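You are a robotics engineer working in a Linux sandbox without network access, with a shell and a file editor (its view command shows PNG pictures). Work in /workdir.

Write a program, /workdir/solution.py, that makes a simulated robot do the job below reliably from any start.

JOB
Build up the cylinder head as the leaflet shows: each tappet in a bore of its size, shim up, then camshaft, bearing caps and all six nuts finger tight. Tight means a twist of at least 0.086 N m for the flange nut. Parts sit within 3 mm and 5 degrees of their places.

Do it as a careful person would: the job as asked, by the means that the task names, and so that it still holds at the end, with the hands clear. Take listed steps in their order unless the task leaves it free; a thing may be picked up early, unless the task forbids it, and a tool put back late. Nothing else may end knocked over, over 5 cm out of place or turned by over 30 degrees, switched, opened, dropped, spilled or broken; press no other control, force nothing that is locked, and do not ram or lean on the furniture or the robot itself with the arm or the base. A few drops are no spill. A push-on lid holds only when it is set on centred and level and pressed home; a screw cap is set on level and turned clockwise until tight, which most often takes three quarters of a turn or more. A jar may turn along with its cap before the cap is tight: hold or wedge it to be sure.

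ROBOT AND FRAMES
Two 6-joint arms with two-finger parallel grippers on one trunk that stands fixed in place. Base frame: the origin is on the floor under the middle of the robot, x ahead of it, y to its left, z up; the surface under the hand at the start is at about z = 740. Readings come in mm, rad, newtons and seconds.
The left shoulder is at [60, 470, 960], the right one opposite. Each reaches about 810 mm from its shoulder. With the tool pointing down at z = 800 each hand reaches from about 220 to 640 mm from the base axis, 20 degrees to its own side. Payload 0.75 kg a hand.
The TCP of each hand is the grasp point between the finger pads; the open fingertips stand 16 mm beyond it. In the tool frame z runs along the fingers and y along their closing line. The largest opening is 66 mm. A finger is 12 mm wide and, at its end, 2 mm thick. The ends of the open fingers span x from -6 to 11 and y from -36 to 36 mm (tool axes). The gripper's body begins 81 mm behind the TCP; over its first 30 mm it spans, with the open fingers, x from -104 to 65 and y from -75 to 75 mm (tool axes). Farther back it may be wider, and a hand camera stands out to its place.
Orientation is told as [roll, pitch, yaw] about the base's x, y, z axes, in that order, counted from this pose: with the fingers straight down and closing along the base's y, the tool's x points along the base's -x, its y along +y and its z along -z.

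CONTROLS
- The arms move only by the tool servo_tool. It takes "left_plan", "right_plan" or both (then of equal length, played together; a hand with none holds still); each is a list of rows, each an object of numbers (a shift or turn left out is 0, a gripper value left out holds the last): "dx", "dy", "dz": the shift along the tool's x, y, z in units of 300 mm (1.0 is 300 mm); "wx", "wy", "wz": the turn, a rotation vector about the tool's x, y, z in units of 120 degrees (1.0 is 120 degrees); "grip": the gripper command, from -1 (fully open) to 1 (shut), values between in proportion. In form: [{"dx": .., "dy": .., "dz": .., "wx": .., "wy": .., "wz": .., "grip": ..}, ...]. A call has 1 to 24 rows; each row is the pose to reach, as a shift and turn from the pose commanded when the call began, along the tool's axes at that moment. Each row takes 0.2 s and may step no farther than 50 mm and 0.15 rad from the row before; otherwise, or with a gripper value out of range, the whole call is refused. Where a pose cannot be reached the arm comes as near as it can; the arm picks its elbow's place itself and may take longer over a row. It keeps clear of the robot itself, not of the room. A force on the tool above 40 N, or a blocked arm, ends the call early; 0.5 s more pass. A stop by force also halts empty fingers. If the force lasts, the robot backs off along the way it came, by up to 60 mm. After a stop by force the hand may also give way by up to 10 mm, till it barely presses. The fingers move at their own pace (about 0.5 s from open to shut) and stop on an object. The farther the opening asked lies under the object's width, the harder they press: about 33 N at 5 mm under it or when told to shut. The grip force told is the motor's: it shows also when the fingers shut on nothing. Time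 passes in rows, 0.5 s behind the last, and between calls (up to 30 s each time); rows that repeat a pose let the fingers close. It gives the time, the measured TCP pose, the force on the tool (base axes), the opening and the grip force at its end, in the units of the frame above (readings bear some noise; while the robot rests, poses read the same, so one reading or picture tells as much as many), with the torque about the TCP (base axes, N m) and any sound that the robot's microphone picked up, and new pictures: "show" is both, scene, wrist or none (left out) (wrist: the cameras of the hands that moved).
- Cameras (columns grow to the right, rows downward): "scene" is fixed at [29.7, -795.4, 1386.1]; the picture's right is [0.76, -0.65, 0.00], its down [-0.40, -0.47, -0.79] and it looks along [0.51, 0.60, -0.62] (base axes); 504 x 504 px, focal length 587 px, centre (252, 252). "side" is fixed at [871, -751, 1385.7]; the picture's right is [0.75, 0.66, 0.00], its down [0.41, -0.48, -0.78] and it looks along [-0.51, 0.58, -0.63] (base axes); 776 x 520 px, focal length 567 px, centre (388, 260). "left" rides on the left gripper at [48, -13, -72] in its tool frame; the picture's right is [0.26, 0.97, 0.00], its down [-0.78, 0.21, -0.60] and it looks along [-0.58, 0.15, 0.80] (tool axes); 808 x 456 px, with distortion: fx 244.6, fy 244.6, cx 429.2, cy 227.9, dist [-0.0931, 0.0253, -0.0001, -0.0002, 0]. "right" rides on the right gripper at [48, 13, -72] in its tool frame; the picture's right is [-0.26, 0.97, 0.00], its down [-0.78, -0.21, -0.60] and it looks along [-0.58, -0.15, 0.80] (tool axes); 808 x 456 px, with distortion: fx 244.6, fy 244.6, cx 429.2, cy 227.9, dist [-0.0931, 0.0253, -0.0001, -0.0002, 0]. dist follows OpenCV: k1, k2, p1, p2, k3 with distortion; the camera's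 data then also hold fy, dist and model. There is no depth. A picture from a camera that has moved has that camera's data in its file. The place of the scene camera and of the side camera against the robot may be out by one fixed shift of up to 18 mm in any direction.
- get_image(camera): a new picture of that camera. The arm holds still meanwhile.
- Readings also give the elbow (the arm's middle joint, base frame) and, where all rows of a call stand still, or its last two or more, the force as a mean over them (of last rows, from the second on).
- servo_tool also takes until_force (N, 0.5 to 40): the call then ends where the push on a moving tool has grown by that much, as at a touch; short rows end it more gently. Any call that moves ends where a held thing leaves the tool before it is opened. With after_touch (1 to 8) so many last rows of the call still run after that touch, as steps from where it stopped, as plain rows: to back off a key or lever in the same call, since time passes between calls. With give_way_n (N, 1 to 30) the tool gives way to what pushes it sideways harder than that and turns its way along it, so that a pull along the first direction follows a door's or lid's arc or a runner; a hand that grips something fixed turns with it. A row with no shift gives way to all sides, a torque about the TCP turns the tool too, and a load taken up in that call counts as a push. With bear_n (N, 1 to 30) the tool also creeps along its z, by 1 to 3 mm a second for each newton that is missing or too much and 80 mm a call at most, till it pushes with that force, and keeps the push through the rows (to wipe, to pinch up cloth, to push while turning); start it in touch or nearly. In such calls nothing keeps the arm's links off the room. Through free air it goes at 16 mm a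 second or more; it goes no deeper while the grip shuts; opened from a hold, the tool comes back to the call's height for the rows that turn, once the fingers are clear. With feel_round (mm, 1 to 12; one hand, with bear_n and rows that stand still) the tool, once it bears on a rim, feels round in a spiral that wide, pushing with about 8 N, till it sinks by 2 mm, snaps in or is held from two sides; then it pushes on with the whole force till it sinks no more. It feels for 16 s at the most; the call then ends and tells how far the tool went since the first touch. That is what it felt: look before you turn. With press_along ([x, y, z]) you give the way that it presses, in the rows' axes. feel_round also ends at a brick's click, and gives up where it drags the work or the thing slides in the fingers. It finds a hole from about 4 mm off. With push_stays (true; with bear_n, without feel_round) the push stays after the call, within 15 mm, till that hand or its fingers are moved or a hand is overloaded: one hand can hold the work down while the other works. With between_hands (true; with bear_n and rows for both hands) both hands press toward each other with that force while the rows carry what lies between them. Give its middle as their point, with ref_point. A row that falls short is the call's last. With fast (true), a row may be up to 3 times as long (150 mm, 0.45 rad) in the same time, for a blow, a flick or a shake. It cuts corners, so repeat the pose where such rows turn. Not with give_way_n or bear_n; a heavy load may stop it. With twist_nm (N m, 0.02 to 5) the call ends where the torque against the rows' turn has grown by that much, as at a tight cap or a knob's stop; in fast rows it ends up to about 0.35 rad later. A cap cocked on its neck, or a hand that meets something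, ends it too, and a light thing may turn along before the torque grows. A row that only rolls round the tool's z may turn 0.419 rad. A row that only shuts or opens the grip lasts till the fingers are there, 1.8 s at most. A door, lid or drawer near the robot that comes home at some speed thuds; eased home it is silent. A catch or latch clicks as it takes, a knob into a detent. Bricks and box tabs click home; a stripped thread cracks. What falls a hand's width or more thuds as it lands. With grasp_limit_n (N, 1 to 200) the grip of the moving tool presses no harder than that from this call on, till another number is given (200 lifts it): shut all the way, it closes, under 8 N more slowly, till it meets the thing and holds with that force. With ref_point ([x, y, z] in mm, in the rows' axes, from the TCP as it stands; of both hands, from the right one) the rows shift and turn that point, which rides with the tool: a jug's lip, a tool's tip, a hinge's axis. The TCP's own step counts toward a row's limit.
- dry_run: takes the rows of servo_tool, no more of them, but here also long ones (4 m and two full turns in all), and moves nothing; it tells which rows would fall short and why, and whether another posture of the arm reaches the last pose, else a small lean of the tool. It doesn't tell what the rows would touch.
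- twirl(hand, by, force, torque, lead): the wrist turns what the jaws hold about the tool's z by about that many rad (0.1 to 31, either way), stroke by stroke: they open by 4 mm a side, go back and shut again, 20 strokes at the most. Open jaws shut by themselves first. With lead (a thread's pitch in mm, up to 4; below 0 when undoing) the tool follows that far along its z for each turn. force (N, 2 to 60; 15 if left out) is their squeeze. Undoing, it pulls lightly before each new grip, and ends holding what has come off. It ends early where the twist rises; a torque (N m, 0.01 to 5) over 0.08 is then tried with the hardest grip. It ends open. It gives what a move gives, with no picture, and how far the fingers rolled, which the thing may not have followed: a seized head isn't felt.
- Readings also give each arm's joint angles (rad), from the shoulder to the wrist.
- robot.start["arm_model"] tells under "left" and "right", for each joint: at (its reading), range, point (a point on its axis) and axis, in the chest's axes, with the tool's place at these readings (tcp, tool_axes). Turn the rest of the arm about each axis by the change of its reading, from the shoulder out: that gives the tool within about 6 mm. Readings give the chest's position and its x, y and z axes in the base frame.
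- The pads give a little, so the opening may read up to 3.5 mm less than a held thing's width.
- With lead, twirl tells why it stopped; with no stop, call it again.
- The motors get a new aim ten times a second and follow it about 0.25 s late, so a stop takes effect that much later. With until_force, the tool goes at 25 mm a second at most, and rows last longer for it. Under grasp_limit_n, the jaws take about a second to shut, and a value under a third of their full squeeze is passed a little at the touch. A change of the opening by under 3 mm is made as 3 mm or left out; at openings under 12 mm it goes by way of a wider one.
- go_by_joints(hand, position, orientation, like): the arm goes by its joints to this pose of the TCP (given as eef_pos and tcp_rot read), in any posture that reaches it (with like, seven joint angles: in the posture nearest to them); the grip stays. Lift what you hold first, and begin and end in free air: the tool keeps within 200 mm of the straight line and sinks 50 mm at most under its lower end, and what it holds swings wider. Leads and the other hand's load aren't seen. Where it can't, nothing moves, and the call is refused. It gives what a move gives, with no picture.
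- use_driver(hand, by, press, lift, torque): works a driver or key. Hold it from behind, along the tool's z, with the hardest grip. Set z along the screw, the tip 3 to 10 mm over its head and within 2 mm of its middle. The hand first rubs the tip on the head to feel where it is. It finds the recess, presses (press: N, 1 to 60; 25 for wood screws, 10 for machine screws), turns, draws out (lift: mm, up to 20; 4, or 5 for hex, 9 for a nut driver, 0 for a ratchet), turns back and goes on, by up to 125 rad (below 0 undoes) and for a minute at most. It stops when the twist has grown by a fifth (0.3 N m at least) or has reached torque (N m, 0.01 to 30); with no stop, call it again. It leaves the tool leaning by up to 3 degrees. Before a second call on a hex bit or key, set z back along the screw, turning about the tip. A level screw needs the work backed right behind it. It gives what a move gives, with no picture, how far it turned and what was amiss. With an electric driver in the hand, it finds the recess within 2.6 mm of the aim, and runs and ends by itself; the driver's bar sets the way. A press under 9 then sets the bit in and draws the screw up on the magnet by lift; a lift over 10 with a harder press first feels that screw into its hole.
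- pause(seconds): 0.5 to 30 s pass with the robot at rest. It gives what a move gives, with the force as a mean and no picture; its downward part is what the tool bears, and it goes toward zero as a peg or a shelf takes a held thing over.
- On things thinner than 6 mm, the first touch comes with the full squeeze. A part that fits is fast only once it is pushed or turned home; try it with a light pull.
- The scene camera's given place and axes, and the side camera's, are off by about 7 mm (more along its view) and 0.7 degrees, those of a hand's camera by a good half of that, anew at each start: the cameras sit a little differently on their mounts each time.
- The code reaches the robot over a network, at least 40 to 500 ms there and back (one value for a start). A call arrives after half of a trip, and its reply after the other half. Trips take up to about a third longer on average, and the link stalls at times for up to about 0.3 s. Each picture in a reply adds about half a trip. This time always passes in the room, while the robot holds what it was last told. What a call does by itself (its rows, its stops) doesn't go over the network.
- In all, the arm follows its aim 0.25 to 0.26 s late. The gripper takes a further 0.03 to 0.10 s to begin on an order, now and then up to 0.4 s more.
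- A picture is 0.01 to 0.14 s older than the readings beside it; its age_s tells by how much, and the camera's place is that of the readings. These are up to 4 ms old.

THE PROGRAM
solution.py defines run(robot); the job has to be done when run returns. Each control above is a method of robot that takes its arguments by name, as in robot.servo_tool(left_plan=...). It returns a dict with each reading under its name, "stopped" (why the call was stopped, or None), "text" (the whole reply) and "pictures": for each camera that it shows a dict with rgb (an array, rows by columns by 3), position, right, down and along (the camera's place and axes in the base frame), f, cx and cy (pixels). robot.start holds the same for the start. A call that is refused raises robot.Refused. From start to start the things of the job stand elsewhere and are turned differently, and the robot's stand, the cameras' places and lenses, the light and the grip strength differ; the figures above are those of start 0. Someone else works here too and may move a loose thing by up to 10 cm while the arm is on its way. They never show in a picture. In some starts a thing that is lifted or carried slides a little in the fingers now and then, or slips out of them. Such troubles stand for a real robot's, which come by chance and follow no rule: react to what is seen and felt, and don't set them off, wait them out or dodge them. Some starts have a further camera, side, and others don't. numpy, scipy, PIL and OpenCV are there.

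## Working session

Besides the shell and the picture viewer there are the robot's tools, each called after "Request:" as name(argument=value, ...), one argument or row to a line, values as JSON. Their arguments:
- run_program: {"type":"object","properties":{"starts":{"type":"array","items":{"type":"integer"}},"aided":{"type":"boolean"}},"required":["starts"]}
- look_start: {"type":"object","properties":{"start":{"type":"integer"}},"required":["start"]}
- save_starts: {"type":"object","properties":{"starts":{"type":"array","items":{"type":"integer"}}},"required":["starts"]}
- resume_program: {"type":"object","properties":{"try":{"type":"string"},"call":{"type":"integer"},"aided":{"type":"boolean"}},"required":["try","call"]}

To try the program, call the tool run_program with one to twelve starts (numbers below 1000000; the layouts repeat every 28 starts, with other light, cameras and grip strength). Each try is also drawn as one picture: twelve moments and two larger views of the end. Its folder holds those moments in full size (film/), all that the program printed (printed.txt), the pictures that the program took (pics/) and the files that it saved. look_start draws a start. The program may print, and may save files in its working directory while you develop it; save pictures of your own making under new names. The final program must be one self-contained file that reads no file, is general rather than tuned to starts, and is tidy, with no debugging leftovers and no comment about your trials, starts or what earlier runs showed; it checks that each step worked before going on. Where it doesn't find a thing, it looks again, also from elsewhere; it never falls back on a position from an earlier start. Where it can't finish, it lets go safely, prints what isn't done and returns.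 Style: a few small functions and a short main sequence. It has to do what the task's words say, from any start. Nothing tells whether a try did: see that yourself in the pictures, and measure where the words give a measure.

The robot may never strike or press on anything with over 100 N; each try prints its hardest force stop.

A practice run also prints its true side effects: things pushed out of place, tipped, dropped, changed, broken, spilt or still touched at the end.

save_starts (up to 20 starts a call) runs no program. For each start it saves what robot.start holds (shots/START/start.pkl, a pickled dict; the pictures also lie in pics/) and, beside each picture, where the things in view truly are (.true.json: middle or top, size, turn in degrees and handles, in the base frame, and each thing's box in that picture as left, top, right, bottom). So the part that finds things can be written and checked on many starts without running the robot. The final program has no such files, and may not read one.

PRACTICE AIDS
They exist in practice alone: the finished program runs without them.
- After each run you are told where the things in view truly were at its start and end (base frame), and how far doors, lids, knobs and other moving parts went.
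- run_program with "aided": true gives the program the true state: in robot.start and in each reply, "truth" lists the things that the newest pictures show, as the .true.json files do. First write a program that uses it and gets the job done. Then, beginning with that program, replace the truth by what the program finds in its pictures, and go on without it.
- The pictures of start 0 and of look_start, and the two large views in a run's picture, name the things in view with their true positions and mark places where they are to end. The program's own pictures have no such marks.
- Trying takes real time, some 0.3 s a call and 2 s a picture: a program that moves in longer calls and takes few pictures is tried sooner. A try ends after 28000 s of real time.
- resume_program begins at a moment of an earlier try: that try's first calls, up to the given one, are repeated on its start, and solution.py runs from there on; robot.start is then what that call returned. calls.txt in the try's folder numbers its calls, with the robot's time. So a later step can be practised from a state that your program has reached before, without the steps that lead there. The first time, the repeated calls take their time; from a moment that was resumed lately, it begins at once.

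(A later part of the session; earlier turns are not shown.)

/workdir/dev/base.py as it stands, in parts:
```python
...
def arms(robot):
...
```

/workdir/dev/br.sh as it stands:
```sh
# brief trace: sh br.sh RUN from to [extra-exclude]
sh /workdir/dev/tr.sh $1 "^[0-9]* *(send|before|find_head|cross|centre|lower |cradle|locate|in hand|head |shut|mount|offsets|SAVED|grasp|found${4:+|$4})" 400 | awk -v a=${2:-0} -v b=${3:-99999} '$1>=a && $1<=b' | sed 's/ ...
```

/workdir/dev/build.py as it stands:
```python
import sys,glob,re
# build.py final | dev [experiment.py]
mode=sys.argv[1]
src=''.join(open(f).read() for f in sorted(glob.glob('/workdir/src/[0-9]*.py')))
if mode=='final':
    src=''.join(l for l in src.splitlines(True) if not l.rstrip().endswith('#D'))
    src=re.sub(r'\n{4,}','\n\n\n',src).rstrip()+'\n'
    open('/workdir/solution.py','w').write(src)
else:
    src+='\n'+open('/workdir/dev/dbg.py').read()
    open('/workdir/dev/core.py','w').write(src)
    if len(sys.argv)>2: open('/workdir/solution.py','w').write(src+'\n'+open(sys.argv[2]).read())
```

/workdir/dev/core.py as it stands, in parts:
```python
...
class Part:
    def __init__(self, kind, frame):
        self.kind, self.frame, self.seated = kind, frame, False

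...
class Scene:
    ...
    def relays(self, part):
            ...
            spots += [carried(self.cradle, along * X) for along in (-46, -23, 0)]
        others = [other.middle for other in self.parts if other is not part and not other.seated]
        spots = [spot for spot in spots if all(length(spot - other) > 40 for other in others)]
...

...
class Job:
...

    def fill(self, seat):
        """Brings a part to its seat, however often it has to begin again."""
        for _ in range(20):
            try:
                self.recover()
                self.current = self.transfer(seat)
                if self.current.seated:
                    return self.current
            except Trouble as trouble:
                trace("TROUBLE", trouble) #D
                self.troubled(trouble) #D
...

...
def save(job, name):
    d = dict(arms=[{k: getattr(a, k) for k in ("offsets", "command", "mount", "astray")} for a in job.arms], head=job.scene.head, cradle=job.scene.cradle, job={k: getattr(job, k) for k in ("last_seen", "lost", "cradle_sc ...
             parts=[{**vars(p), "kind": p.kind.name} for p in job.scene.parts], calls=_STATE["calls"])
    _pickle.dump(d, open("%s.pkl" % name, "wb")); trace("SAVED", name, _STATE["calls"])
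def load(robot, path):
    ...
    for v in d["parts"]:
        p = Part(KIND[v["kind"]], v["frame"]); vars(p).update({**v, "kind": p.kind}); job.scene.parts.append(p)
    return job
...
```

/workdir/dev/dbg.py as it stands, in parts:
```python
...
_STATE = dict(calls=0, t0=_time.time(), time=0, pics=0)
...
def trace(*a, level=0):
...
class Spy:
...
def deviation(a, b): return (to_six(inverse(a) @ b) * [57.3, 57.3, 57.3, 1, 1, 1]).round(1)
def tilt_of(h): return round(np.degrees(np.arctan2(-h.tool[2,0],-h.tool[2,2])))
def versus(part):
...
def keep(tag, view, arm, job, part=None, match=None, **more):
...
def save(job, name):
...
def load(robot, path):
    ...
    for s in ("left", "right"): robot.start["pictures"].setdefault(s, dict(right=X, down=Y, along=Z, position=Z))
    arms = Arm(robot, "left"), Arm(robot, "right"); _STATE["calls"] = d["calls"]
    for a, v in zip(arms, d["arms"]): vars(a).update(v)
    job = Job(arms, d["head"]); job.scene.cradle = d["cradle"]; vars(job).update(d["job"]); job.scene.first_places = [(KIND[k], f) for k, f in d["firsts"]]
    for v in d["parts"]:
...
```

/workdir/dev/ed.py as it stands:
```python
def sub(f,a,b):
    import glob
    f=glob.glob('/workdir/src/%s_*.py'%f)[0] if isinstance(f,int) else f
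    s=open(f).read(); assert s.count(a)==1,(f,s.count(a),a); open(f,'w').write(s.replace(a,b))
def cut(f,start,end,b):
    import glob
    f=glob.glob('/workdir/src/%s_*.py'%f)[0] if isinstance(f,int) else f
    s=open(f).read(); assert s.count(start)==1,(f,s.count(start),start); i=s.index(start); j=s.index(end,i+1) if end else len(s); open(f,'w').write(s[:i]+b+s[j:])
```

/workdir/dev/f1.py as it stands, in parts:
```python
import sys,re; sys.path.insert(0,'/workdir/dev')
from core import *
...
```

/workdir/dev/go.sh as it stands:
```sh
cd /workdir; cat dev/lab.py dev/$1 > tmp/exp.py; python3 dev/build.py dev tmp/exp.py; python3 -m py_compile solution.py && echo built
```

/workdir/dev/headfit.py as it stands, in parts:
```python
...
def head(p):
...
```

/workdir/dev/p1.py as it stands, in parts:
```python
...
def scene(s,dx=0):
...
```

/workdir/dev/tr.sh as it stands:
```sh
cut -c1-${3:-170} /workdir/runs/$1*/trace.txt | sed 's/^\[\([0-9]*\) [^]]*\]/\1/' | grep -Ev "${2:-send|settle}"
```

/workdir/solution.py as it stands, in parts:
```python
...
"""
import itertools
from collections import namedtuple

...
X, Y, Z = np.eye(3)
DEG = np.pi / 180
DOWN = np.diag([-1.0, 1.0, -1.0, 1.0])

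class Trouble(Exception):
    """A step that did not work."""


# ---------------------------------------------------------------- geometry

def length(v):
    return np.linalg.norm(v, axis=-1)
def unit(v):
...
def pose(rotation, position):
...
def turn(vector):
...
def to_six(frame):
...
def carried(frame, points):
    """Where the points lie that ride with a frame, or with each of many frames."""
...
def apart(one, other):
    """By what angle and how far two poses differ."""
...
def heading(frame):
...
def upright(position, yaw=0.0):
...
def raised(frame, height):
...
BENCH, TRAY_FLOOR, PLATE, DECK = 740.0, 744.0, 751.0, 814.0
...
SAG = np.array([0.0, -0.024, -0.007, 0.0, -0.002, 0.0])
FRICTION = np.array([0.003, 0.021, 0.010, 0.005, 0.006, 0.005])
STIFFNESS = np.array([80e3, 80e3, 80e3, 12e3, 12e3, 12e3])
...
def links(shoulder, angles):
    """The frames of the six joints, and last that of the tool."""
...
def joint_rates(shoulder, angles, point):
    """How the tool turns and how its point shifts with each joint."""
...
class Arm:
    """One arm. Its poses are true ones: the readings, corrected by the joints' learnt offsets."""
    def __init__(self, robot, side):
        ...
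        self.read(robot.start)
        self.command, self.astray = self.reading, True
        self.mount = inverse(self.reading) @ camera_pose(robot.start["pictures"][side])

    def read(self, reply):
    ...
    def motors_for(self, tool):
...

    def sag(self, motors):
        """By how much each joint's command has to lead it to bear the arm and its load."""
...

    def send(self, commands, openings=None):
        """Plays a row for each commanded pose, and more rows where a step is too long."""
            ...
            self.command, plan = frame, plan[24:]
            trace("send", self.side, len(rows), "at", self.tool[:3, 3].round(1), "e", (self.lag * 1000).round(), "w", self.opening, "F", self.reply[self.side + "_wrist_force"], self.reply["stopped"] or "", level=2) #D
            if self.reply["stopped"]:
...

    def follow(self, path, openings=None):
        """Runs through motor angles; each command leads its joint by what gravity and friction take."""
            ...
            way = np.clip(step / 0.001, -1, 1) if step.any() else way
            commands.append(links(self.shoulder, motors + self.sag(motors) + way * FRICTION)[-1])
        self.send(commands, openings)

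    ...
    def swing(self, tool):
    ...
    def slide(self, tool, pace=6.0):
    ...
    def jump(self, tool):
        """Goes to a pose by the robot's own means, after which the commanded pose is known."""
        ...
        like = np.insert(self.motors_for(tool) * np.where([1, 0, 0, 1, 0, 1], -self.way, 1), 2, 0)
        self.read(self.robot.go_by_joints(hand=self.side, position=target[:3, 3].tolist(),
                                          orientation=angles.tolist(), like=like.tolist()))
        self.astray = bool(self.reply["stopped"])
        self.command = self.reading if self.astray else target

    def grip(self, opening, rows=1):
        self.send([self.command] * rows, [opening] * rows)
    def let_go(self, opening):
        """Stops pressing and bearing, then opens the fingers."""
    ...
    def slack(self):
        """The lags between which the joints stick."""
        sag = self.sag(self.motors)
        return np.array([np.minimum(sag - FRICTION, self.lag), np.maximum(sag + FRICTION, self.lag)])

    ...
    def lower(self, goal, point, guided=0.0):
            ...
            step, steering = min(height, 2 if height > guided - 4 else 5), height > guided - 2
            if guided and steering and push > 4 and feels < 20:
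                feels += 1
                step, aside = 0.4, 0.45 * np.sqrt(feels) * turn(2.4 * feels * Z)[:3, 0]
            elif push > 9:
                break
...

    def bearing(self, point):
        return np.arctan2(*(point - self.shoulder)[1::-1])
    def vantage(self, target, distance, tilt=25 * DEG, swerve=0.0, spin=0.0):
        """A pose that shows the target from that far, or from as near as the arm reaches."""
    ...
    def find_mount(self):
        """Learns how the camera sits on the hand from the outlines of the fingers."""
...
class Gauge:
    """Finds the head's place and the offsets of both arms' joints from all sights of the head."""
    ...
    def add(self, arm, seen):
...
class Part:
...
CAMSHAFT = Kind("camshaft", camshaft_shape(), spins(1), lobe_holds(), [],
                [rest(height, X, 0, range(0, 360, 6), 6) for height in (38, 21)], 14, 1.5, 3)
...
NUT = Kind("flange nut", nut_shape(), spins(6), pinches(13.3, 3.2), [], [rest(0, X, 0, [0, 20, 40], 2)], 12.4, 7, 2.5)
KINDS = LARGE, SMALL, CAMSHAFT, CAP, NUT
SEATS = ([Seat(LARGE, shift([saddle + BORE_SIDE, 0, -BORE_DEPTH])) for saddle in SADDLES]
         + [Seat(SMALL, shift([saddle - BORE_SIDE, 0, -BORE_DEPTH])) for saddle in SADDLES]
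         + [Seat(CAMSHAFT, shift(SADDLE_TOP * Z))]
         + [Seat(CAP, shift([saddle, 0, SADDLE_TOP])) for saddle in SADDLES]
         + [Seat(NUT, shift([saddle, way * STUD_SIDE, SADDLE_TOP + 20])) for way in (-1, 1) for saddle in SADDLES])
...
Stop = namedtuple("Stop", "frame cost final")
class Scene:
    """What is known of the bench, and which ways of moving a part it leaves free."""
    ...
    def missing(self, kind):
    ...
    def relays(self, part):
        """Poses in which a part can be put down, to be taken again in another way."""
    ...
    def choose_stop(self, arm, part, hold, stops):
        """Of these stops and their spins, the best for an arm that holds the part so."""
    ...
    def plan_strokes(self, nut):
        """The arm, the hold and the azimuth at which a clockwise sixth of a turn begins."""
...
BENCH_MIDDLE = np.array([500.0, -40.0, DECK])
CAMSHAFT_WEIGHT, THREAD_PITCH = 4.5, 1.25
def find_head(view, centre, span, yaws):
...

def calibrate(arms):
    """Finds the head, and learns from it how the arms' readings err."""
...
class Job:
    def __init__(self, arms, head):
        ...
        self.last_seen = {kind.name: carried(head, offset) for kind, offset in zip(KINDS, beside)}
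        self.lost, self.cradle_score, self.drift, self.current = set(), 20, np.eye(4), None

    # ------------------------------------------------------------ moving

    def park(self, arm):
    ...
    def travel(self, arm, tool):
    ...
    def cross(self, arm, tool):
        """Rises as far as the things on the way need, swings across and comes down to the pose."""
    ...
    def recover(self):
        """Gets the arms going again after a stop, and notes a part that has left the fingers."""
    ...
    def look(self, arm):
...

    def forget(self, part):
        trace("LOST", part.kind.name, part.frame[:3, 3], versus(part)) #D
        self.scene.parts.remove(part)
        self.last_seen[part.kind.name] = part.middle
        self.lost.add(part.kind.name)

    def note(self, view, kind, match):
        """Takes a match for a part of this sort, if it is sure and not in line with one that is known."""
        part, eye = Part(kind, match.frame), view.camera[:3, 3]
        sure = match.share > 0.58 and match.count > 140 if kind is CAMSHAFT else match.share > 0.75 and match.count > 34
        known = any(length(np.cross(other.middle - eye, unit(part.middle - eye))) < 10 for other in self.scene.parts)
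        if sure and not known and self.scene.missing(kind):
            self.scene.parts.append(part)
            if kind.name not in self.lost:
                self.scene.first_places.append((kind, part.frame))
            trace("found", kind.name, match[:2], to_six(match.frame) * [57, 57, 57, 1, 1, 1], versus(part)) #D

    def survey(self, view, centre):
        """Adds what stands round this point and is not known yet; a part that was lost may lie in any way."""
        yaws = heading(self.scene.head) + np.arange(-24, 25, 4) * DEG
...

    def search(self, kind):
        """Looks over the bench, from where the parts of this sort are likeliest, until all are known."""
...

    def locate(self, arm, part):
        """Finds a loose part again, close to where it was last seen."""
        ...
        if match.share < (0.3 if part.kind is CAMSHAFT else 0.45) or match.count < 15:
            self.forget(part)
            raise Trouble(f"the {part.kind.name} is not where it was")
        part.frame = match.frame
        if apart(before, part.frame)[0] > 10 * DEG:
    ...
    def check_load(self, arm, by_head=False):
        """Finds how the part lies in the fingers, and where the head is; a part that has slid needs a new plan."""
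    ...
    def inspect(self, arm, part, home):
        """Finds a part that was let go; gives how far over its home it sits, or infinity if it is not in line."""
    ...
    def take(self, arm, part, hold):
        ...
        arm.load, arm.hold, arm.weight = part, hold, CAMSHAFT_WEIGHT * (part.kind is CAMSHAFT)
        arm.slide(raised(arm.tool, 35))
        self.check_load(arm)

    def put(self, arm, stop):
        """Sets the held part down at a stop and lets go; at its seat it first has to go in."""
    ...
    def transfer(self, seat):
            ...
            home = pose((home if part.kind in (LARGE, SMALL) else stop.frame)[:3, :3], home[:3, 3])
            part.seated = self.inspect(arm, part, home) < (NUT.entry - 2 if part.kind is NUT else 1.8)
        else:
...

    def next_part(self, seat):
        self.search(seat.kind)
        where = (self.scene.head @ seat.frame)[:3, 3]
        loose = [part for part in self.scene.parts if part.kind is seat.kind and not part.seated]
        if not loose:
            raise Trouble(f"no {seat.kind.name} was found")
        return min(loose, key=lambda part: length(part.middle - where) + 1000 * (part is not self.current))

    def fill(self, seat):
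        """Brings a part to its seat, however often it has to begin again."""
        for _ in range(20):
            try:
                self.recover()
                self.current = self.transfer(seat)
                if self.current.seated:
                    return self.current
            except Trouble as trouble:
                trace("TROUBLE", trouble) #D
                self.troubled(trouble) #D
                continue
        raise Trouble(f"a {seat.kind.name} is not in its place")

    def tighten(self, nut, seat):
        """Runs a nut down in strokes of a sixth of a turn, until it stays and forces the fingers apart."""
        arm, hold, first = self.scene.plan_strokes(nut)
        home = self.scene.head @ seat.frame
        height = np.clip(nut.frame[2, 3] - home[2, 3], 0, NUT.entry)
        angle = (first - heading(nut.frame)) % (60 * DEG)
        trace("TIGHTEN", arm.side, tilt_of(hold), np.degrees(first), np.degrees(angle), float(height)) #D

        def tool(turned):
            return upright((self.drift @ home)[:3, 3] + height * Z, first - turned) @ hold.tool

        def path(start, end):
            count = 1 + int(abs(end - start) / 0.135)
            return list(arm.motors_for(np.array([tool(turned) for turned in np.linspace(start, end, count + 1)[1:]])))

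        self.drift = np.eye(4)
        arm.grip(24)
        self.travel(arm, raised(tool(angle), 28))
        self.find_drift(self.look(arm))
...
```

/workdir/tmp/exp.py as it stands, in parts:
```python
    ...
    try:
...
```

View /workdir/tmp/z.png

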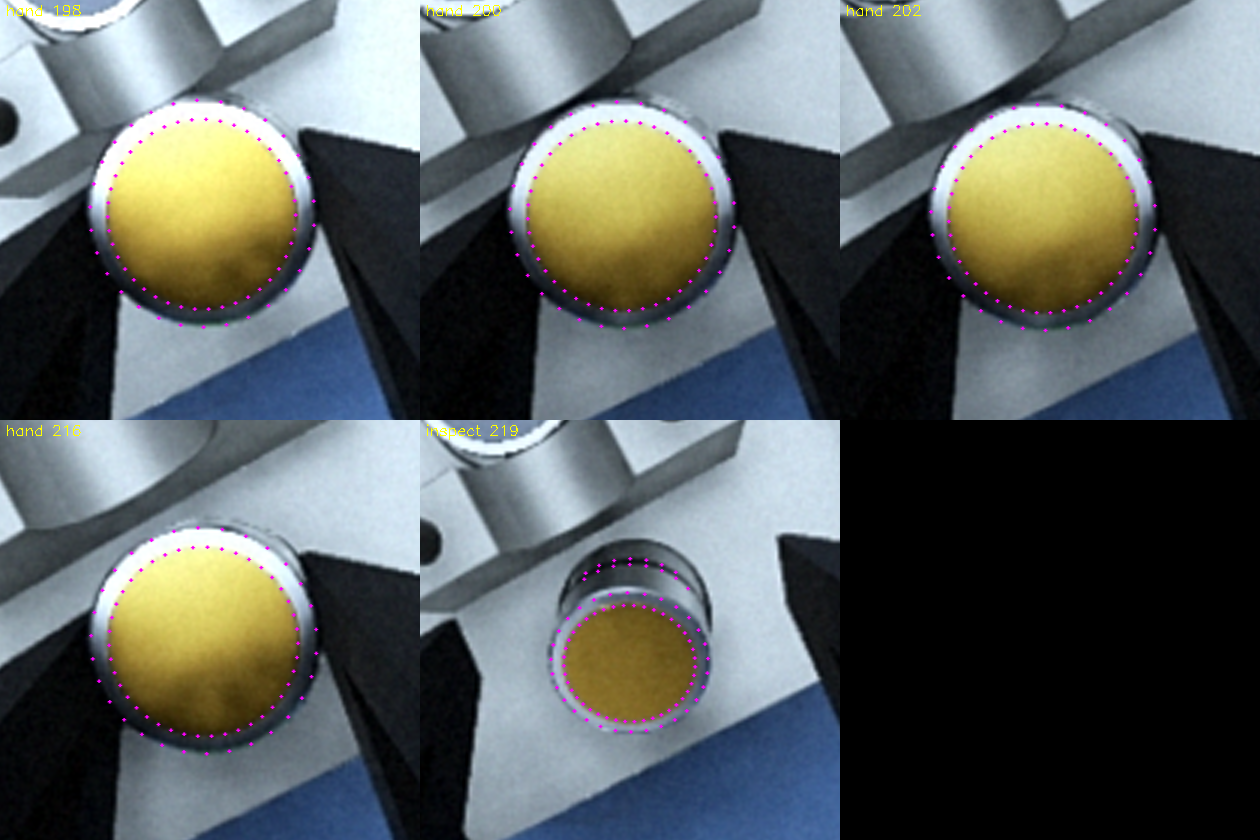

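```bash
cd /workdir/dev && python3 - <<'E'
from ed import *
# ---- arm: friction grows with the load
cut(4,'    def sag(self, motors):','    def send(','''    def leads(self, motors):
        """By how much the joints' commands have to lead them: to bear arm and load, and to overcome friction."""
        point = links(self.shoulder, motors)[-1][:3, 3]
        load = self.weight * joint_rates(self.shoulder, motors, point)[5] / STIFFNESS
        return SAG + load, FRICTION + 0.45 * np.abs(load)

''')
sub(4,'''            commands.append(links(self.shoulder, motors + self.sag(motors) + way * FRICTION)[-1])''','''            sag, friction = self.leads(motors)
            commands.append(links(self.shoulder, motors + sag + way * friction)[-1])''')
sub(4,'''        sag = self.sag(self.motors)
        return np.array([np.minimum(sag - FRICTION, self.lag), np.maximum(sag + FRICTION, self.lag)])''','''        sag, friction = self.leads(self.motors)
        return np.array([np.minimum(sag - friction, self.lag), np.maximum(sag + friction, self.lag)])''')
sub(4,'''            if guided and steering and push > 4 and feels < 20:''','''            if guided and abs(height - guided - 1) < 3 and push > 4 + 2 * self.weight and feels < 20:''')
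sub(4,'''            elif push > 9:''','''            elif push > 9 + 3 * self.weight:''')
sub(4,'''        self.read(self.robot.go_by_joints(hand=self.side, position=target[:3, 3].tolist(),
                                          orientation=angles.tolist(), like=like.tolist()))
''','''        try:
            self.read(self.robot.go_by_joints(hand=self.side, position=target[:3, 3].tolist(),
                                              orientation=angles.tolist(), like=like.tolist()))
        except self.robot.Refused as refusal:
            raise Trouble(refusal) from None
''')
sub(4,'''"e", (self.lag * 1000).round(),''','''"e", (self.lag * 1000).round(), "q", (self.motors * 1000).round(),''')
# ---- job
cut(7,'    def forget(self, part):','    def survey(','''    def forget(self, part):
        trace("LOST", part.kind.name, part.frame[:3, 3], versus(part)) #D
        self.scene.parts.remove(part)
        self.last_seen[part.kind.name] = part.middle
        self.lost.add(part.kind.name)

    def note(self, view, kind, match):
        """Takes a match for a part of this sort, if it is sure and not in line with one that is known."""
        part, eye = Part(kind, match.frame), view.camera[:3, 3]
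        share, count = (0.58, 140) if kind is CAMSHAFT else (0.75, 44)
        share += 0.07 * sum(length(part.middle - spot) < 10 for spot in self.empty_spots)
        known = any(length(np.cross(other.middle - eye, unit(part.middle - eye))) < 14 for other in self.scene.parts)
        if match.share > share and match.count > count and not known and self.scene.missing(kind):
            self.scene.parts.append(part)
            if kind.name not in self.lost:
                self.scene.first_places.append((kind, part.frame))
            trace("found", kind.name, match[:2], to_six(match.frame) * [57, 57, 57, 1, 1, 1], versus(part)) #D

''')
cut(7,'    def search(self, kind):','    def locate(','''    def search(self, kind, views):
        """Looks over the bench, from where the parts of this sort are likeliest, until all are known."""
        offsets = sorted(itertools.product(range(-330, 331, 110), range(-900, 901, 180)), key=length)
        centres = [centre for centre in self.last_seen[kind.name][:2] + offsets
                   if 200 < centre[0] < self.scene.head[0, 3] + 230 and abs(centre[1]) < 620]
        for centre in centres[:views]:
            if not self.scene.missing(kind):
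                return
            arm = self.arms[int(centre[1] < 0)]
            if arm.opening < 60:
                arm.grip(66)
            self.travel(arm, arm.vantage(np.r_[centre, BENCH + 15], 255, 10 * DEG))
            view = self.look(arm)
            keep("survey", view, arm, self, centre=centre) #D
            self.survey(view, centre)

''')
sub(7,'''            self.forget(part)
            raise Trouble(f"the {part.kind.name} is not where it was")''','''            self.forget(part)
            self.empty_spots.append(part.middle)
            raise Trouble(f"the {part.kind.name} is not where it was")''')
sub(7,'''        self.lost, self.cradle_score, self.drift, self.current = set(), 20, np.eye(4), None''','''        self.lost, self.empty_spots, self.cradle_score = set(), [], 20
        self.drift, self.current = np.eye(4), None''')
sub(7,'''        arm.slide(raised(arm.tool, 35))
        self.check_load(arm)
''','''        for rise in (1, 35)[not arm.weight:]:
            arm.slide(raised(arm.tool, rise))
        self.check_load(arm)
''')
sub(7,"(NUT.entry - 2 if part.kind is NUT else 1.8)","(NUT.entry - 2 if part.kind is NUT else 2.5)")
cut(7,'    def next_part(self, seat):',None,'''    def next_part(self, seat):
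        """The loose part for this seat: the one that is on its way, or else the nearest."""
        where = (self.scene.head @ seat.frame)[:3, 3]
        for views in (4, 60):
            self.search(seat.kind, views)
            loose = [part for part in self.scene.parts if part.kind is seat.kind and not part.seated]
            if loose:
                return min(loose, key=lambda part: length(part.middle - where) + 1000 * (part is not self.current))
        raise Missing(f"no further {seat.kind.name} was found")

    def place(self, seat):
        """Brings a part to its seat and gives that part."""
        for _ in range(8):
            self.current = self.transfer(seat)
            if self.current.seated:
                return self.current
        raise Trouble(f"the {seat.kind.name} does not sit right")

    def tighten(self, nut, seat):
        """Runs a nut down in strokes of a sixth of a turn, until it stays and forces the fingers apart."""
        arm, hold, azimuth = self.scene.plan_strokes(nut)
        home = self.scene.head @ seat.frame
        arm.grip(24)
        self.travel(arm, upright(nut.frame[:3, 3] + 28 * Z, azimuth - SIXTH / 2) @ hold.tool)
        height = np.clip(self.inspect(arm, nut, pose(nut.frame[:3, :3], home[:3, 3])), 0, NUT.entry)
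        foot, angle = upright((self.drift @ home)[:3, 3], azimuth), (azimuth - heading(nut.frame)) % SIXTH
        trace("TIGHTEN", arm.side, tilt_of(hold), np.degrees(azimuth), np.degrees(angle), float(height)) #D
        arm.slide(foot @ upright(height * Z, -angle) @ hold.tool, 4)
        arm.grip(0)
        arm.follow(arm.stroke(raised(foot, height), hold.tool, angle, SIXTH))
        for _ in range(60):
            tight = arm.ratchet(raised(foot, height), hold.tool, height < 1.2)
            height = max(height - THREAD_PITCH / 6, 0)
            if tight:
                break
        arm.let_go(24)
        arm.slide(raised(arm.tool, 30))
        nut.frame = upright(foot[:3, 3], heading(arm.tool))
        if not (self.inspect(arm, nut, upright(home[:3, 3], heading(arm.tool))) < 2 and tight):
            raise Trouble("the flange nut is not tight")

    # ------------------------------------------------------------ persisting

    def persist(self, tries, step, *arguments):
        """Does a step, and begins it again when it goes wrong."""
        for left in reversed(range(tries)):
            try:
                self.recover()
                return step(*arguments)
            except Trouble as trouble:
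                trace("TROUBLE", trouble) #D
                self.troubled(trouble) #D
                if isinstance(trouble, Missing) or not left:
                    raise

    def withdraw(self, arm):
        """Puts down what the hand still holds and takes it out of the way."""
        if arm.load:
            stops = [Stop(frame, 0, False) for frame in self.scene.relays(arm.load)]
            self.put(arm, self.scene.choose_stop(arm, arm.load, arm.hold, stops))
        arm.grip(min(arm.opening + 8, 66))
        self.park(arm)


def run(robot):
    robot = Spy(robot) #D
    job, undone = Job(robot), list(SEATS)
    try:
        job.persist(3, job.calibrate)
        for kind in KINDS:
            job.persist(3, job.search, kind, 8)
        save(job, "found") #D
        for seat in SEATS:
            part = job.persist(15, job.place, seat)
            if seat.kind is NUT:
                job.persist(4, job.tighten, part, seat)
            del undone[0]
            save(job, "seat%d" % (15 - len(undone))) #D
    except Trouble as trouble:
        print(f"Stopped: {trouble}. Not done:", ", ".join(seat.kind.name for seat in undone))
    for arm in job.arms:
        with contextlib.suppress(Trouble):
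            job.persist(3, job.withdraw, arm)
    trace("END", len(undone)) #D
''')
sub(1,'import itertools\n','import contextlib\nimport itertools\n')
sub(1,'''    """A step that did not work."""
''','''    """A step that did not work."""


class Missing(Trouble):
    """A part that is nowhere to be seen."""
''')
sub(1,"DEG = np.pi / 180\n","DEG, SIXTH = np.pi / 180, np.pi / 3\n")
sub(4,'''    def bearing(self, point):''','''    def stroke(self, nut, hold, start, end):
        """The motor angles while the hand turns clockwise about a nut, from one angle to another."""
        angles = np.linspace(start, end, 2 + int(abs(end - start) / 0.135))[1:]
        return self.motors_for(np.array([nut @ turn(-angle * Z) @ hold for angle in angles]))

    def ratchet(self, nut, hold, feeling):
        """Opens, goes back, shuts and turns a nut by a sixth; when feeling, tells whether it stayed put."""
        back = [*self.stroke(nut, hold, SIXTH, SIXTH)] * 2 + [*self.stroke(nut, hold, SIXTH, 0)]
        ahead = back[-1:] * 2 + ([] if feeling else [*self.stroke(nut, hold, 0, SIXTH)])
        self.follow(np.array(back + ahead), [None, 24] + [None] * (len(back) - 1) + [0] + [None] * len(ahead))
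        narrowest = self.opening
        for start in np.arange(3 * feeling) * SIXTH / 3:
            self.follow(self.stroke(nut, hold, start, start + SIXTH / 3))
            narrowest = min(narrowest, self.opening)
            trace("fine", self.opening, self.reply[self.side + "_moment"], level=1) #D
            if self.opening > narrowest + 0.7:
                return True
        return False

    def bearing(self, point):''')
cut(7,'def calibrate(arms):','    # ------------------------------------------------------------ moving','''def calibrate_arm(arm, arms, gauge):
    """Finds the head, and learns from several sights of it how the arm's readings err."""
    for along in (0, 120, -120):
        arm.swing(arm.vantage(BENCH_MIDDLE + along * Y, 330))
        seen = find_head(arm.view(), BENCH_MIDDLE + along * Y, 200, np.arange(66, 115, 6) * DEG)
        if seen is not None:
            break
    else:
        raise Trouble("the cylinder head was not found")
    gauge = gauge or Gauge(arms, upright([*seen[:2, 3], DECK], heading(seen)))
    gauge.add(arm, seen)
    for along, distance, *angles in ((0, 230, 45, 0, 0), (60, 200, 35, 35, 0), (-60, 200, 35, -35, 0),
                                     (60, 210, 5, 0, 50), (-60, 210, 5, 0, -50)):
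        arm.swing(arm.vantage(carried(gauge.head, [along, 0, 30]), distance, *np.radians(angles)))
        seen = find_head(arm.view(), gauge.head[:3, 3], 24, [heading(gauge.head)])
        if seen is not None:
            trace("before", deviation(gauge.head, seen)) #D
            gauge.add(arm, seen)
    trace("offsets", np.degrees(arm.offsets), gauge.head[:3, 3], np.degrees(heading(gauge.head))) #D
    arm.swing(arm.parking)
    return gauge


class Job:
    def __init__(self, robot):
        self.arms = Arm(robot, "left"), Arm(robot, "right")
        self.scene, self.last_seen = Scene(self.arms, upright(BENCH_MIDDLE, 90 * DEG)), {}
        self.lost, self.empty_spots, self.cradle_score = set(), [], 20
        self.drift, self.current = np.eye(4), None

    def calibrate(self):
        gauge = None
        for arm in self.arms:
            arm.jump(arm.parking)
            arm.find_mount()
        for arm in self.arms:
            gauge = calibrate_arm(arm, self.arms, gauge)
        self.scene.head = gauge.head
        beside = [330, 60, -60], [330, 20, -60], [20, 165, -60], [-330, 0, -60], [-330, 60, -60]
        self.last_seen = {kind.name: carried(gauge.head, offset) for kind, offset in zip(KINDS, beside)}

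''')
sub(4,"self.command, self.astray = self.reading, True\n        self.mount","self.command, self.astray = self.reading, False\n        self.mount")
E
grep -n "def load" -A10 dbg.py | head -3
python3 - <<'E'
import sys; sys.path.insert(0,'/workdir/dev')
from ed import *
sub('/workdir/dev/dbg.py','''    arms = Arm(robot, "left"), Arm(robot, "right"); _STATE["calls"] = d["calls"]''','''    job = Job(robot); arms = job.arms; _STATE["calls"] = d["calls"]''')
sub('/workdir/dev/dbg.py','''    job = Job(arms, d["head"]); job.scene.cradle''','''    job.scene.head = d["head"]; job.scene.cradle''')
E
echo "_STATE.update(most=12,last=1700)" > y2.py; cd ..; sh dev/go.sh y2.py; cat dev/lab.py | head -5; grep -n "^def run" solution.py
```

```text
64:def load(robot, path):
65-    d = _pickle.load(open(path, "rb"))
66-    robot.start.setdefault("pictures", {})
built
1402:def run(robot):
```

```bash
cd /workdir/dev && grep -n "seated" ../src/*.py | cut -c1-150; python3 - <<'E'
from ed import *
sub(5,"self.kind, self.frame, self.seated = kind, frame, False","self.kind, self.frame, self.seat = kind, frame, None")
sub(6,"not other.seated]","not other.seat]")
sub(7,'''            part.seated = self.inspect(arm, part, home) < (NUT.entry - 2 if part.kind is NUT else 2.5)
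''','''            if self.inspect(arm, part, home) < (NUT.entry - 2 if part.kind is NUT else 2.5):
                part.seat = seat
''')
sub(7,"not part.seated]","not part.seat]")
cut(7,'    def place(self, seat):','    def tighten(','''    def fill(self, seat):
        """Moves parts until one sits in this seat, and tightens it if it is a nut."""
        for _ in range(8):
            part = next((part for part in self.scene.parts if part.seat is seat), None)
            if part:
                return self.tighten(part) if part.kind is NUT else None
            self.current = self.transfer(seat)
        raise Trouble(f"the {seat.kind.name} does not sit right")

''')
sub(7,"def tighten(self, nut, seat):","def tighten(self, nut):")
sub(7,'''        home = self.scene.head @ seat.frame
        arm.grip(24)''','''        home = self.scene.head @ nut.seat.frame
        arm.grip(24)''')
sub(7,'''            part = job.persist(15, job.place, seat)
            if seat.kind is NUT:
                job.persist(4, job.tighten, part, seat)
''','''            job.persist(15, job.fill, seat)
''')
sub('/workdir/dev/dbg.py','''parts=[{**vars(p), "kind": p.kind.name} for''','''parts=[{**vars(p), "kind": p.kind.name, "seat": next((i for i, s in enumerate(SEATS) if s is p.seat), None)} for''')
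sub('/workdir/dev/dbg.py','''vars(p).update({**v, "kind": p.kind})''','''vars(p).update({**v, "kind": p.kind, "seat": None if v["seat"] is None else SEATS[v["seat"]]})''')
E
cd ..; sh dev/go.sh y2.py; python3 -m pyflakes solution.py 2>/dev/null | head; python3 - <<'E'
import sys; sys.path.insert(0,'/workdir/dev')
from core import *
import pickle
class R: start=pickle.load(open('/workdir/shots/0/start.pkl','rb'))
a=Arm(R,'right'); out=[]
a.follow=lambda p,o=None: out.append((len(p),o))
a.reply={'right_moment':0}
print(a.ratchet(upright([470,-200,865]),NUT.holds[8].tool,False),out); out.clear()
print(a.ratchet(upright([470,-200,865]),NUT.holds[8].tool,True),out)
E
```

```text
../src/5_parts.py:22:        self.kind, self.frame, self.seated = kind, frame, False
../src/6_plan.py:83:        others = [other.middle for other in self.parts if other is not part and not other.seated]
../src/7_job.py:278:            part.seated = self.inspect(arm, part, home) < (NUT.entry - 2 if part.kind is NUT else 2.5)
../src/7_job.py:288:            loose = [part for part in self.scene.parts if part.kind is seat.kind and not part.seated]
../src/7_job.py:297:            if self.current.seated:
built
False [(20, [None, 24, None, None, None, None, None, None, None, None, None, 0, None, None, None, None, None, None, None, None, None, None])]
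False [(12, [None, 24, None, None, None, None, None, None, None, None, None, 0, None, None]), (3, None), (3, None), (3, None)]
```

Request:
run_program(
  starts=[1,4,23,21,0,9],
  aided=true,
)

```text
start 1: the program crashed; ended at 1030 s after 632 calls; force stops 0; side effects: ch cam is still touched; picture: runs/024_start1/film.png
truly, at the start (base frame, mm): large tappet middle [408.0, 280.0, 757.0], turned -100.0 degrees; small tappet middle [396.0, 211.0, 757.0], turned -100.0 degrees; large tappet middle [335.0, 222.0, 757.0], turned -100.0 degrees; small tappet middle [469.0, 269.0, 757.0], turned -100.0 degrees; large tappet middle [347.0, 291.0, 757.0], turned -100.0 degrees; small tappet middle [457.0, 200.0, 757.0], turned -100.0 degrees; camshaft middle [543.0, -148.0, 763.0], turned -94.0 degrees; bearing cap middle [450.0, -435.0, 754.0], turned -118.0 degrees; bearing cap middle [422.0, -486.0, 754.0], turned -118.0 degrees; bearing cap middle [395.0, -537.0, 754.0], turned -118.0 degrees; flange nut middle [380.0, -397.0, 750.0], turned -118.0 degrees; flange nut middle [340.0, -375.0, 750.0], turned -118.0 degrees; flange nut middle [353.0, -448.0, 750.0], turned -118.0 degrees; flange nut middle [312.0, -426.0, 750.0], turned -118.0 degrees; flange nut middle [325.0, -499.0, 750.0], turned -118.0 degrees; flange nut middle [285.0, -478.0, 750.0], turned -118.0 degrees
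truly, at the end (base frame, mm): large tappet middle [400.0, -84.0, 811.0], turned 120.0 degrees; small tappet middle [400.0, -136.0, 811.0], turned -9.0 degrees; large tappet middle [400.0, -176.0, 811.0], turned -35.0 degrees; small tappet middle [400.0, -44.0, 811.0], turned 171.0 degrees; large tappet middle [400.0, 8.0, 811.0], turned 18.0 degrees; small tappet middle [400.0, -228.0, 811.0], turned -146.0 degrees; camshaft middle [494.0, -181.0, 816.0], turned -93.0 degrees; bearing cap middle [450.0, -435.0, 754.0], turned -118.0 degrees; bearing cap middle [422.0, -486.0, 754.0], turned -118.0 degrees; bearing cap middle [395.0, -537.0, 754.0], turned -118.0 degrees; flange nut middle [380.0, -397.0, 750.0], turned -118.0 degrees; flange nut middle [340.0, -375.0, 750.0], turned -118.0 degrees; flange nut middle [353.0, -448.0, 750.0], turned -118.0 degrees; flange nut middle [312.0, -426.0, 750.0], turned -118.0 degrees; flange nut middle [325.0, -499.0, 750.0], turned -118.0 degrees; flange nut middle [285.0, -478.0, 750.0], turned -118.0 degrees
too many troubles

start 4: the program crashed; ended at 702 s after 366 calls; force stops 0; side effects: none; picture: runs/024_start4/film.png
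truly, at the start (base frame, mm): large tappet middle [489.0, 311.0, 757.0], turned -124.0 degrees; small tappet middle [450.0, 253.0, 757.0], turned -124.0 degrees; large tappet middle [398.0, 288.0, 757.0], turned -124.0 degrees; small tappet middle [540.0, 277.0, 757.0], turned -124.0 degrees; large tappet middle [438.0, 346.0, 757.0], turned -124.0 degrees; small tappet middle [501.0, 219.0, 757.0], turned -124.0 degrees; camshaft middle [455.0, -244.0, 763.0], turned 175.0 degrees; bearing cap middle [528.0, -318.0, 754.0], turned -97.0 degrees; bearing cap middle [521.0, -375.0, 754.0], turned -97.0 degrees; bearing cap middle [513.0, -433.0, 754.0], turned -97.0 degrees; flange nut middle [450.0, -307.0, 750.0], turned -97.0 degrees; flange nut middle [404.0, -301.0, 750.0], turned -97.0 degrees; flange nut middle [442.0, -365.0, 750.0], turned -97.0 degrees; flange nut middle [397.0, -359.0, 750.0], turned -97.0 degrees; flange nut middle [435.0, -422.0, 750.0], turned -97.0 degrees; flange nut middle [389.0, -417.0, 750.0], turned -97.0 degrees
truly, at the end (base frame, mm): large tappet middle [450.0, 16.0, 811.0], turned -110.0 degrees; small tappet middle [450.0, -36.0, 811.0], turned 3.0 degrees; large tappet middle [450.0, -76.0, 811.0], turned 111.0 degrees; small tappet middle [450.0, 56.0, 811.0], turned -15.0 degrees; large tappet middle [450.0, 108.0, 811.0], turned -30.0 degrees; small tappet middle [450.0, -128.0, 811.0], turned -135.0 degrees; camshaft middle [455.0, -244.0, 763.0], turned 175.0 degrees; bearing cap middle [528.0, -318.0, 754.0], turned -97.0 degrees; bearing cap middle [521.0, -375.0, 754.0], turned -97.0 degrees; bearing cap middle [513.0, -433.0, 754.0], turned -97.0 degrees; flange nut middle [450.0, -307.0, 750.0], turned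 -97.0 degrees; flange nut middle [404.0, -301.0, 750.0], turned -97.0 degrees; flange nut middle [442.0, -365.0, 750.0], turned -97.0 degrees; flange nut middle [397.0, -359.0, 750.0], turned -97.0 degrees; flange nut middle [435.0, -422.0, 750.0], turned -97.0 degrees; flange nut middle [389.0, -417.0, 750.0], turned -97.0 degrees
too many troubles

start 23: the program crashed; ended at 757 s after 388 calls; force stops 0; side effects: none; picture: runs/024_start23/film.png
truly, at the start (base frame, mm): large tappet middle [658.0, 279.0, 757.0], turned -128.0 degrees; small tappet middle [615.0, 224.0, 757.0], turned -128.0 degrees; large tappet middle [566.0, 262.0, 757.0], turned -128.0 degrees; small tappet middle [707.0, 241.0, 757.0], turned -128.0 degrees; large tappet middle [609.0, 317.0, 757.0], turned -128.0 degrees; small tappet middle [664.0, 186.0, 757.0], turned -128.0 degrees; camshaft middle [434.0, -86.0, 780.0], turned -92.0 degrees; bearing cap middle [647.0, -371.0, 754.0], turned -102.0 degrees; bearing cap middle [634.0, -427.0, 754.0], turned -102.0 degrees; bearing cap middle [622.0, -484.0, 754.0], turned -102.0 degrees; flange nut middle [570.0, -354.0, 750.0], turned -102.0 degrees; flange nut middle [525.0, -344.0, 750.0], turned -102.0 degrees; flange nut middle [557.0, -410.0, 750.0], turned -102.0 degrees; flange nut middle [512.0, -400.0, 750.0], turned -102.0 degrees; flange nut middle [545.0, -467.0, 750.0], turned -102.0 degrees; flange nut middle [500.0, -457.0, 750.0], turned -102.0 degrees
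truly, at the end (base frame, mm): large tappet middle [600.0, -34.0, 811.0], turned -137.0 degrees; small tappet middle [600.0, -86.0, 811.0], turned -126.0 degrees; large tappet middle [600.0, -126.0, 811.0], turned -133.0 degrees; small tappet middle [600.0, 6.0, 811.0], turned -88.0 degrees; large tappet middle [600.0, 58.0, 811.0], turned 142.0 degrees; small tappet middle [600.0, -178.0, 811.0], turned -79.0 degrees; camshaft middle [434.0, -86.0, 780.0], turned -92.0 degrees; bearing cap middle [647.0, -371.0, 754.0], turned -102.0 degrees; bearing cap middle [634.0, -427.0, 754.0], turned -102.0 degrees; bearing cap middle [622.0, -484.0, 754.0], turned -102.0 degrees; flange nut middle [570.0, -354.0, 750.0], turned -102.0 degrees; flange nut middle [525.0, -344.0, 750.0], turned -102.0 degrees; flange nut middle [557.0, -410.0, 750.0], turned -102.0 degrees; flange nut middle [512.0, -400.0, 750.0], turned -102.0 degrees; flange nut middle [545.0, -467.0, 750.0], turned -102.0 degrees; flange nut middle [500.0, -457.0, 750.0], turned -102.0 degrees
too many troubles

start 21: the program crashed; ended at 770 s after 481 calls; force stops 1, the hardest at 54 N; side effects: ch exhaust1 is still touched; picture: runs/024_start21/film.png
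truly, at the start (base frame, mm): large tappet middle [633.0, 400.0, 757.0], turned -96.0 degrees; small tappet middle [625.0, 331.0, 757.0], turned -96.0 degrees; large tappet middle [564.0, 338.0, 757.0], turned -96.0 degrees; small tappet middle [695.0, 393.0, 757.0], turned -96.0 degrees; large tappet middle [572.0, 407.0, 757.0], turned -96.0 degrees; small tappet middle [687.0, 324.0, 757.0], turned -96.0 degrees; camshaft middle [464.0, 7.0, 780.0], turned -91.0 degrees; bearing cap middle [610.0, -254.0, 754.0], turned -101.0 degrees; bearing cap middle [599.0, -311.0, 754.0], turned -101.0 degrees; bearing cap middle [588.0, -368.0, 754.0], turned -101.0 degrees; flange nut middle [533.0, -239.0, 750.0], turned -101.0 degrees; flange nut middle [488.0, -230.0, 750.0], turned -101.0 degrees; flange nut middle [522.0, -296.0, 750.0], turned -101.0 degrees; flange nut middle [477.0, -287.0, 750.0], turned -101.0 degrees; flange nut middle [511.0, -353.0, 750.0], turned -101.0 degrees; flange nut middle [466.0, -344.0, 750.0], turned -101.0 degrees
truly, at the end (base frame, mm): large tappet middle [600.0, 66.0, 811.0], turned -117.0 degrees; small tappet middle [600.0, -78.0, 811.0], turned -121.0 degrees; large tappet middle [600.0, -26.0, 811.0], turned 176.0 degrees; small tappet middle [600.0, 10.0, 841.0], turned -158.0 degrees; large tappet middle [600.0, 158.0, 811.0], turned 153.0 degrees; small tappet middle [600.0, 14.0, 811.0], turned -144.0 degrees; camshaft middle [464.0, 7.0, 780.0], turned -91.0 degrees; bearing cap middle [610.0, -254.0, 754.0], turned -101.0 degrees; bearing cap middle [599.0, -311.0, 754.0], turned -101.0 degrees; bearing cap middle [588.0, -368.0, 754.0], turned -101.0 degrees; flange nut middle [533.0, -239.0, 750.0], turned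 -101.0 degrees; flange nut middle [488.0, -230.0, 750.0], turned -101.0 degrees; flange nut middle [522.0, -296.0, 750.0], turned -101.0 degrees; flange nut middle [477.0, -287.0, 750.0], turned -101.0 degrees; flange nut middle [511.0, -353.0, 750.0], turned -101.0 degrees; flange nut middle [466.0, -344.0, 750.0], turned -101.0 degrees
too many troubles

start 0: the program ran to its end; ended at 2429 s after 1267 calls; force stops 1, the hardest at 42 N; side effects: none; picture: runs/024_start0/film.png
truly, at the start (base frame, mm): large tappet middle [434.0, 218.0, 757.0], turned -73.0 degrees; small tappet middle [455.0, 152.0, 757.0], turned -73.0 degrees; large tappet middle [396.0, 133.0, 757.0], turned -73.0 degrees; small tappet middle [493.0, 237.0, 757.0], turned -73.0 degrees; large tappet middle [375.0, 200.0, 757.0], turned -73.0 degrees; small tappet middle [514.0, 170.0, 757.0], turned -73.0 degrees; camshaft middle [334.0, -122.0, 780.0], turned -93.0 degrees; bearing cap middle [611.0, -399.0, 754.0], turned -104.0 degrees; bearing cap middle [597.0, -455.0, 754.0], turned -104.0 degrees; bearing cap middle [583.0, -511.0, 754.0], turned -104.0 degrees; flange nut middle [534.0, -379.0, 750.0], turned -104.0 degrees; flange nut middle [490.0, -368.0, 750.0], turned -104.0 degrees; flange nut middle [520.0, -436.0, 750.0], turned -104.0 degrees; flange nut middle [475.0, -424.0, 750.0], turned -104.0 degrees; flange nut middle [506.0, -492.0, 750.0], turned -104.0 degrees; flange nut middle [461.0, -481.0, 750.0], turned -104.0 degrees
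truly, at the end (base frame, mm): large tappet middle [500.0, -42.0, 811.0], turned 171.0 degrees; small tappet middle [500.0, -278.0, 811.0], turned -33.0 degrees; large tappet middle [500.0, -226.0, 811.0], turned 143.0 degrees; small tappet middle [500.0, -94.0, 811.0], turned -48.0 degrees; large tappet middle [500.0, -134.0, 811.0], turned 26.0 degrees; small tappet middle [500.0, -186.0, 811.0], turned -166.0 degrees; camshaft middle [500.0, -142.0, 842.0], turned -90.0 degrees; bearing cap middle [500.0, -252.0, 852.0], turned -90.0 degrees; bearing cap middle [500.0, -161.0, 852.0], turned -90.0 degrees; bearing cap middle [500.0, -69.0, 852.0], turned -90.0 degrees; flange nut middle [523.0, -160.0, 868.0], turned -93.0 degrees; flange nut middle [523.0, -252.0, 868.0], turned 90.0 degrees; flange nut middle [477.0, -252.0, 868.0], turned -161.0 degrees; flange nut middle [523.0, -68.0, 868.0], turned 39.0 degrees; flange nut middle [477.0, -68.0, 868.0], turned 30.0 degrees; flange nut middle [477.0, -160.0, 868.0], turned 18.0 degrees

start 9: the program crashed; ended at 818 s after 406 calls; force stops 0; side effects: none; picture: runs/024_start9/film.png
truly, at the start (base frame, mm): large tappet middle [499.0, 229.0, 757.0], turned -121.0 degrees; small tappet middle [463.0, 169.0, 757.0], turned -121.0 degrees; large tappet middle [409.0, 201.0, 757.0], turned -121.0 degrees; small tappet middle [552.0, 197.0, 757.0], turned -121.0 degrees; large tappet middle [446.0, 261.0, 757.0], turned -121.0 degrees; small tappet middle [516.0, 137.0, 757.0], turned -121.0 degrees; camshaft middle [274.0, -62.0, 780.0], turned -93.0 degrees; bearing cap middle [444.0, -397.0, 754.0], turned -103.0 degrees; bearing cap middle [431.0, -453.0, 754.0], turned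 -103.0 degrees; bearing cap middle [418.0, -510.0, 754.0], turned -103.0 degrees; flange nut middle [367.0, -379.0, 750.0], turned -103.0 degrees; flange nut middle [322.0, -369.0, 750.0], turned -103.0 degrees; flange nut middle [354.0, -436.0, 750.0], turned -103.0 degrees; flange nut middle [309.0, -425.0, 750.0], turned -103.0 degrees; flange nut middle [341.0, -492.0, 750.0], turned -103.0 degrees; flange nut middle [296.0, -482.0, 750.0], turned -103.0 degrees
truly, at the end (base frame, mm): large tappet middle [450.0, -84.0, 811.0], turned -89.0 degrees; small tappet middle [450.0, -228.0, 811.0], turned -179.0 degrees; large tappet middle [450.0, -176.0, 811.0], turned -144.0 degrees; small tappet middle [450.0, -44.0, 811.0], turned -166.0 degrees; large tappet middle [450.0, 8.0, 811.0], turned 87.0 degrees; small tappet middle [450.0, -136.0, 811.0], turned 168.0 degrees; camshaft middle [274.0, -62.0, 780.0], turned -93.0 degrees; bearing cap middle [444.0, -397.0, 754.0], turned -103.0 degrees; bearing cap middle [431.0, -453.0, 754.0], turned -103.0 degrees; bearing cap middle [418.0, -510.0, 754.0], turned -103.0 degrees; flange nut middle [367.0, -379.0, 750.0], turned -103.0 degrees; flange nut middle [322.0, -369.0, 750.0], turned -103.0 degrees; flange nut middle [354.0, -436.0, 750.0], turned -103.0 degrees; flange nut middle [309.0, -425.0, 750.0], turned -103.0 degrees; flange nut middle [341.0, -492.0, 750.0], turned -103.0 degrees; flange nut middle [296.0, -482.0, 750.0], turned -103.0 degrees
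too many troubles
```

```bash
cd /workdir; for s in 4 23 9; do echo == $s; sh dev/br.sh 024_start$s 0 9999 "lowered|STOP" | awk '/camshaft/{f=1} f' | head -14; done
```

```text
== 4
356 TROUBLE no way to bring the camshaft to its place
357 TROUBLE no way to bring the camshaft to its place
358 TROUBLE no way to bring the camshaft to its place
359 TROUBLE no way to bring the camshaft to its place
360 TROUBLE no way to bring the camshaft to its place
361 TROUBLE no way to bring the camshaft to its place
362 TROUBLE no way to bring the camshaft to its place
363 TROUBLE no way to bring the camshaft to its place
364 TROUBLE no way to bring the camshaft to its place
365 TROUBLE no way to bring the camshaft to its place
== 23
376 TROUBLE no way to bring the camshaft to its place
377 TROUBLE no way to bring the camshaft to its place
378 TROUBLE no way to bring the camshaft to its place
379 TROUBLE no way to bring the camshaft to its place
380 TROUBLE no way to bring the camshaft to its place
381 TROUBLE no way to bring the camshaft to its place
382 TROUBLE no way to bring the camshaft to its place
383 TROUBLE no way to bring the camshaft to its place
384 TROUBLE no way to bring the camshaft to its place
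385 TROUBLE no way to bring the camshaft to its place
386 TROUBLE no way to bring the camshaft to its place
387 TROUBLE no way to bring the camshaft to its place
== 9
398 TROUBLE no way to bring the camshaft to its place
399 TROUBLE no way to bring the camshaft to its place
400 TROUBLE no way to bring the camshaft to its place
401 TROUBLE no way to bring the camshaft to its place
402 TROUBLE no way to bring the camshaft to its place
403 TROUBLE no way to bring the camshaft to its place
404 TROUBLE no way to bring the camshaft to its place
405 TROUBLE no way to bring the camshaft to its place
```

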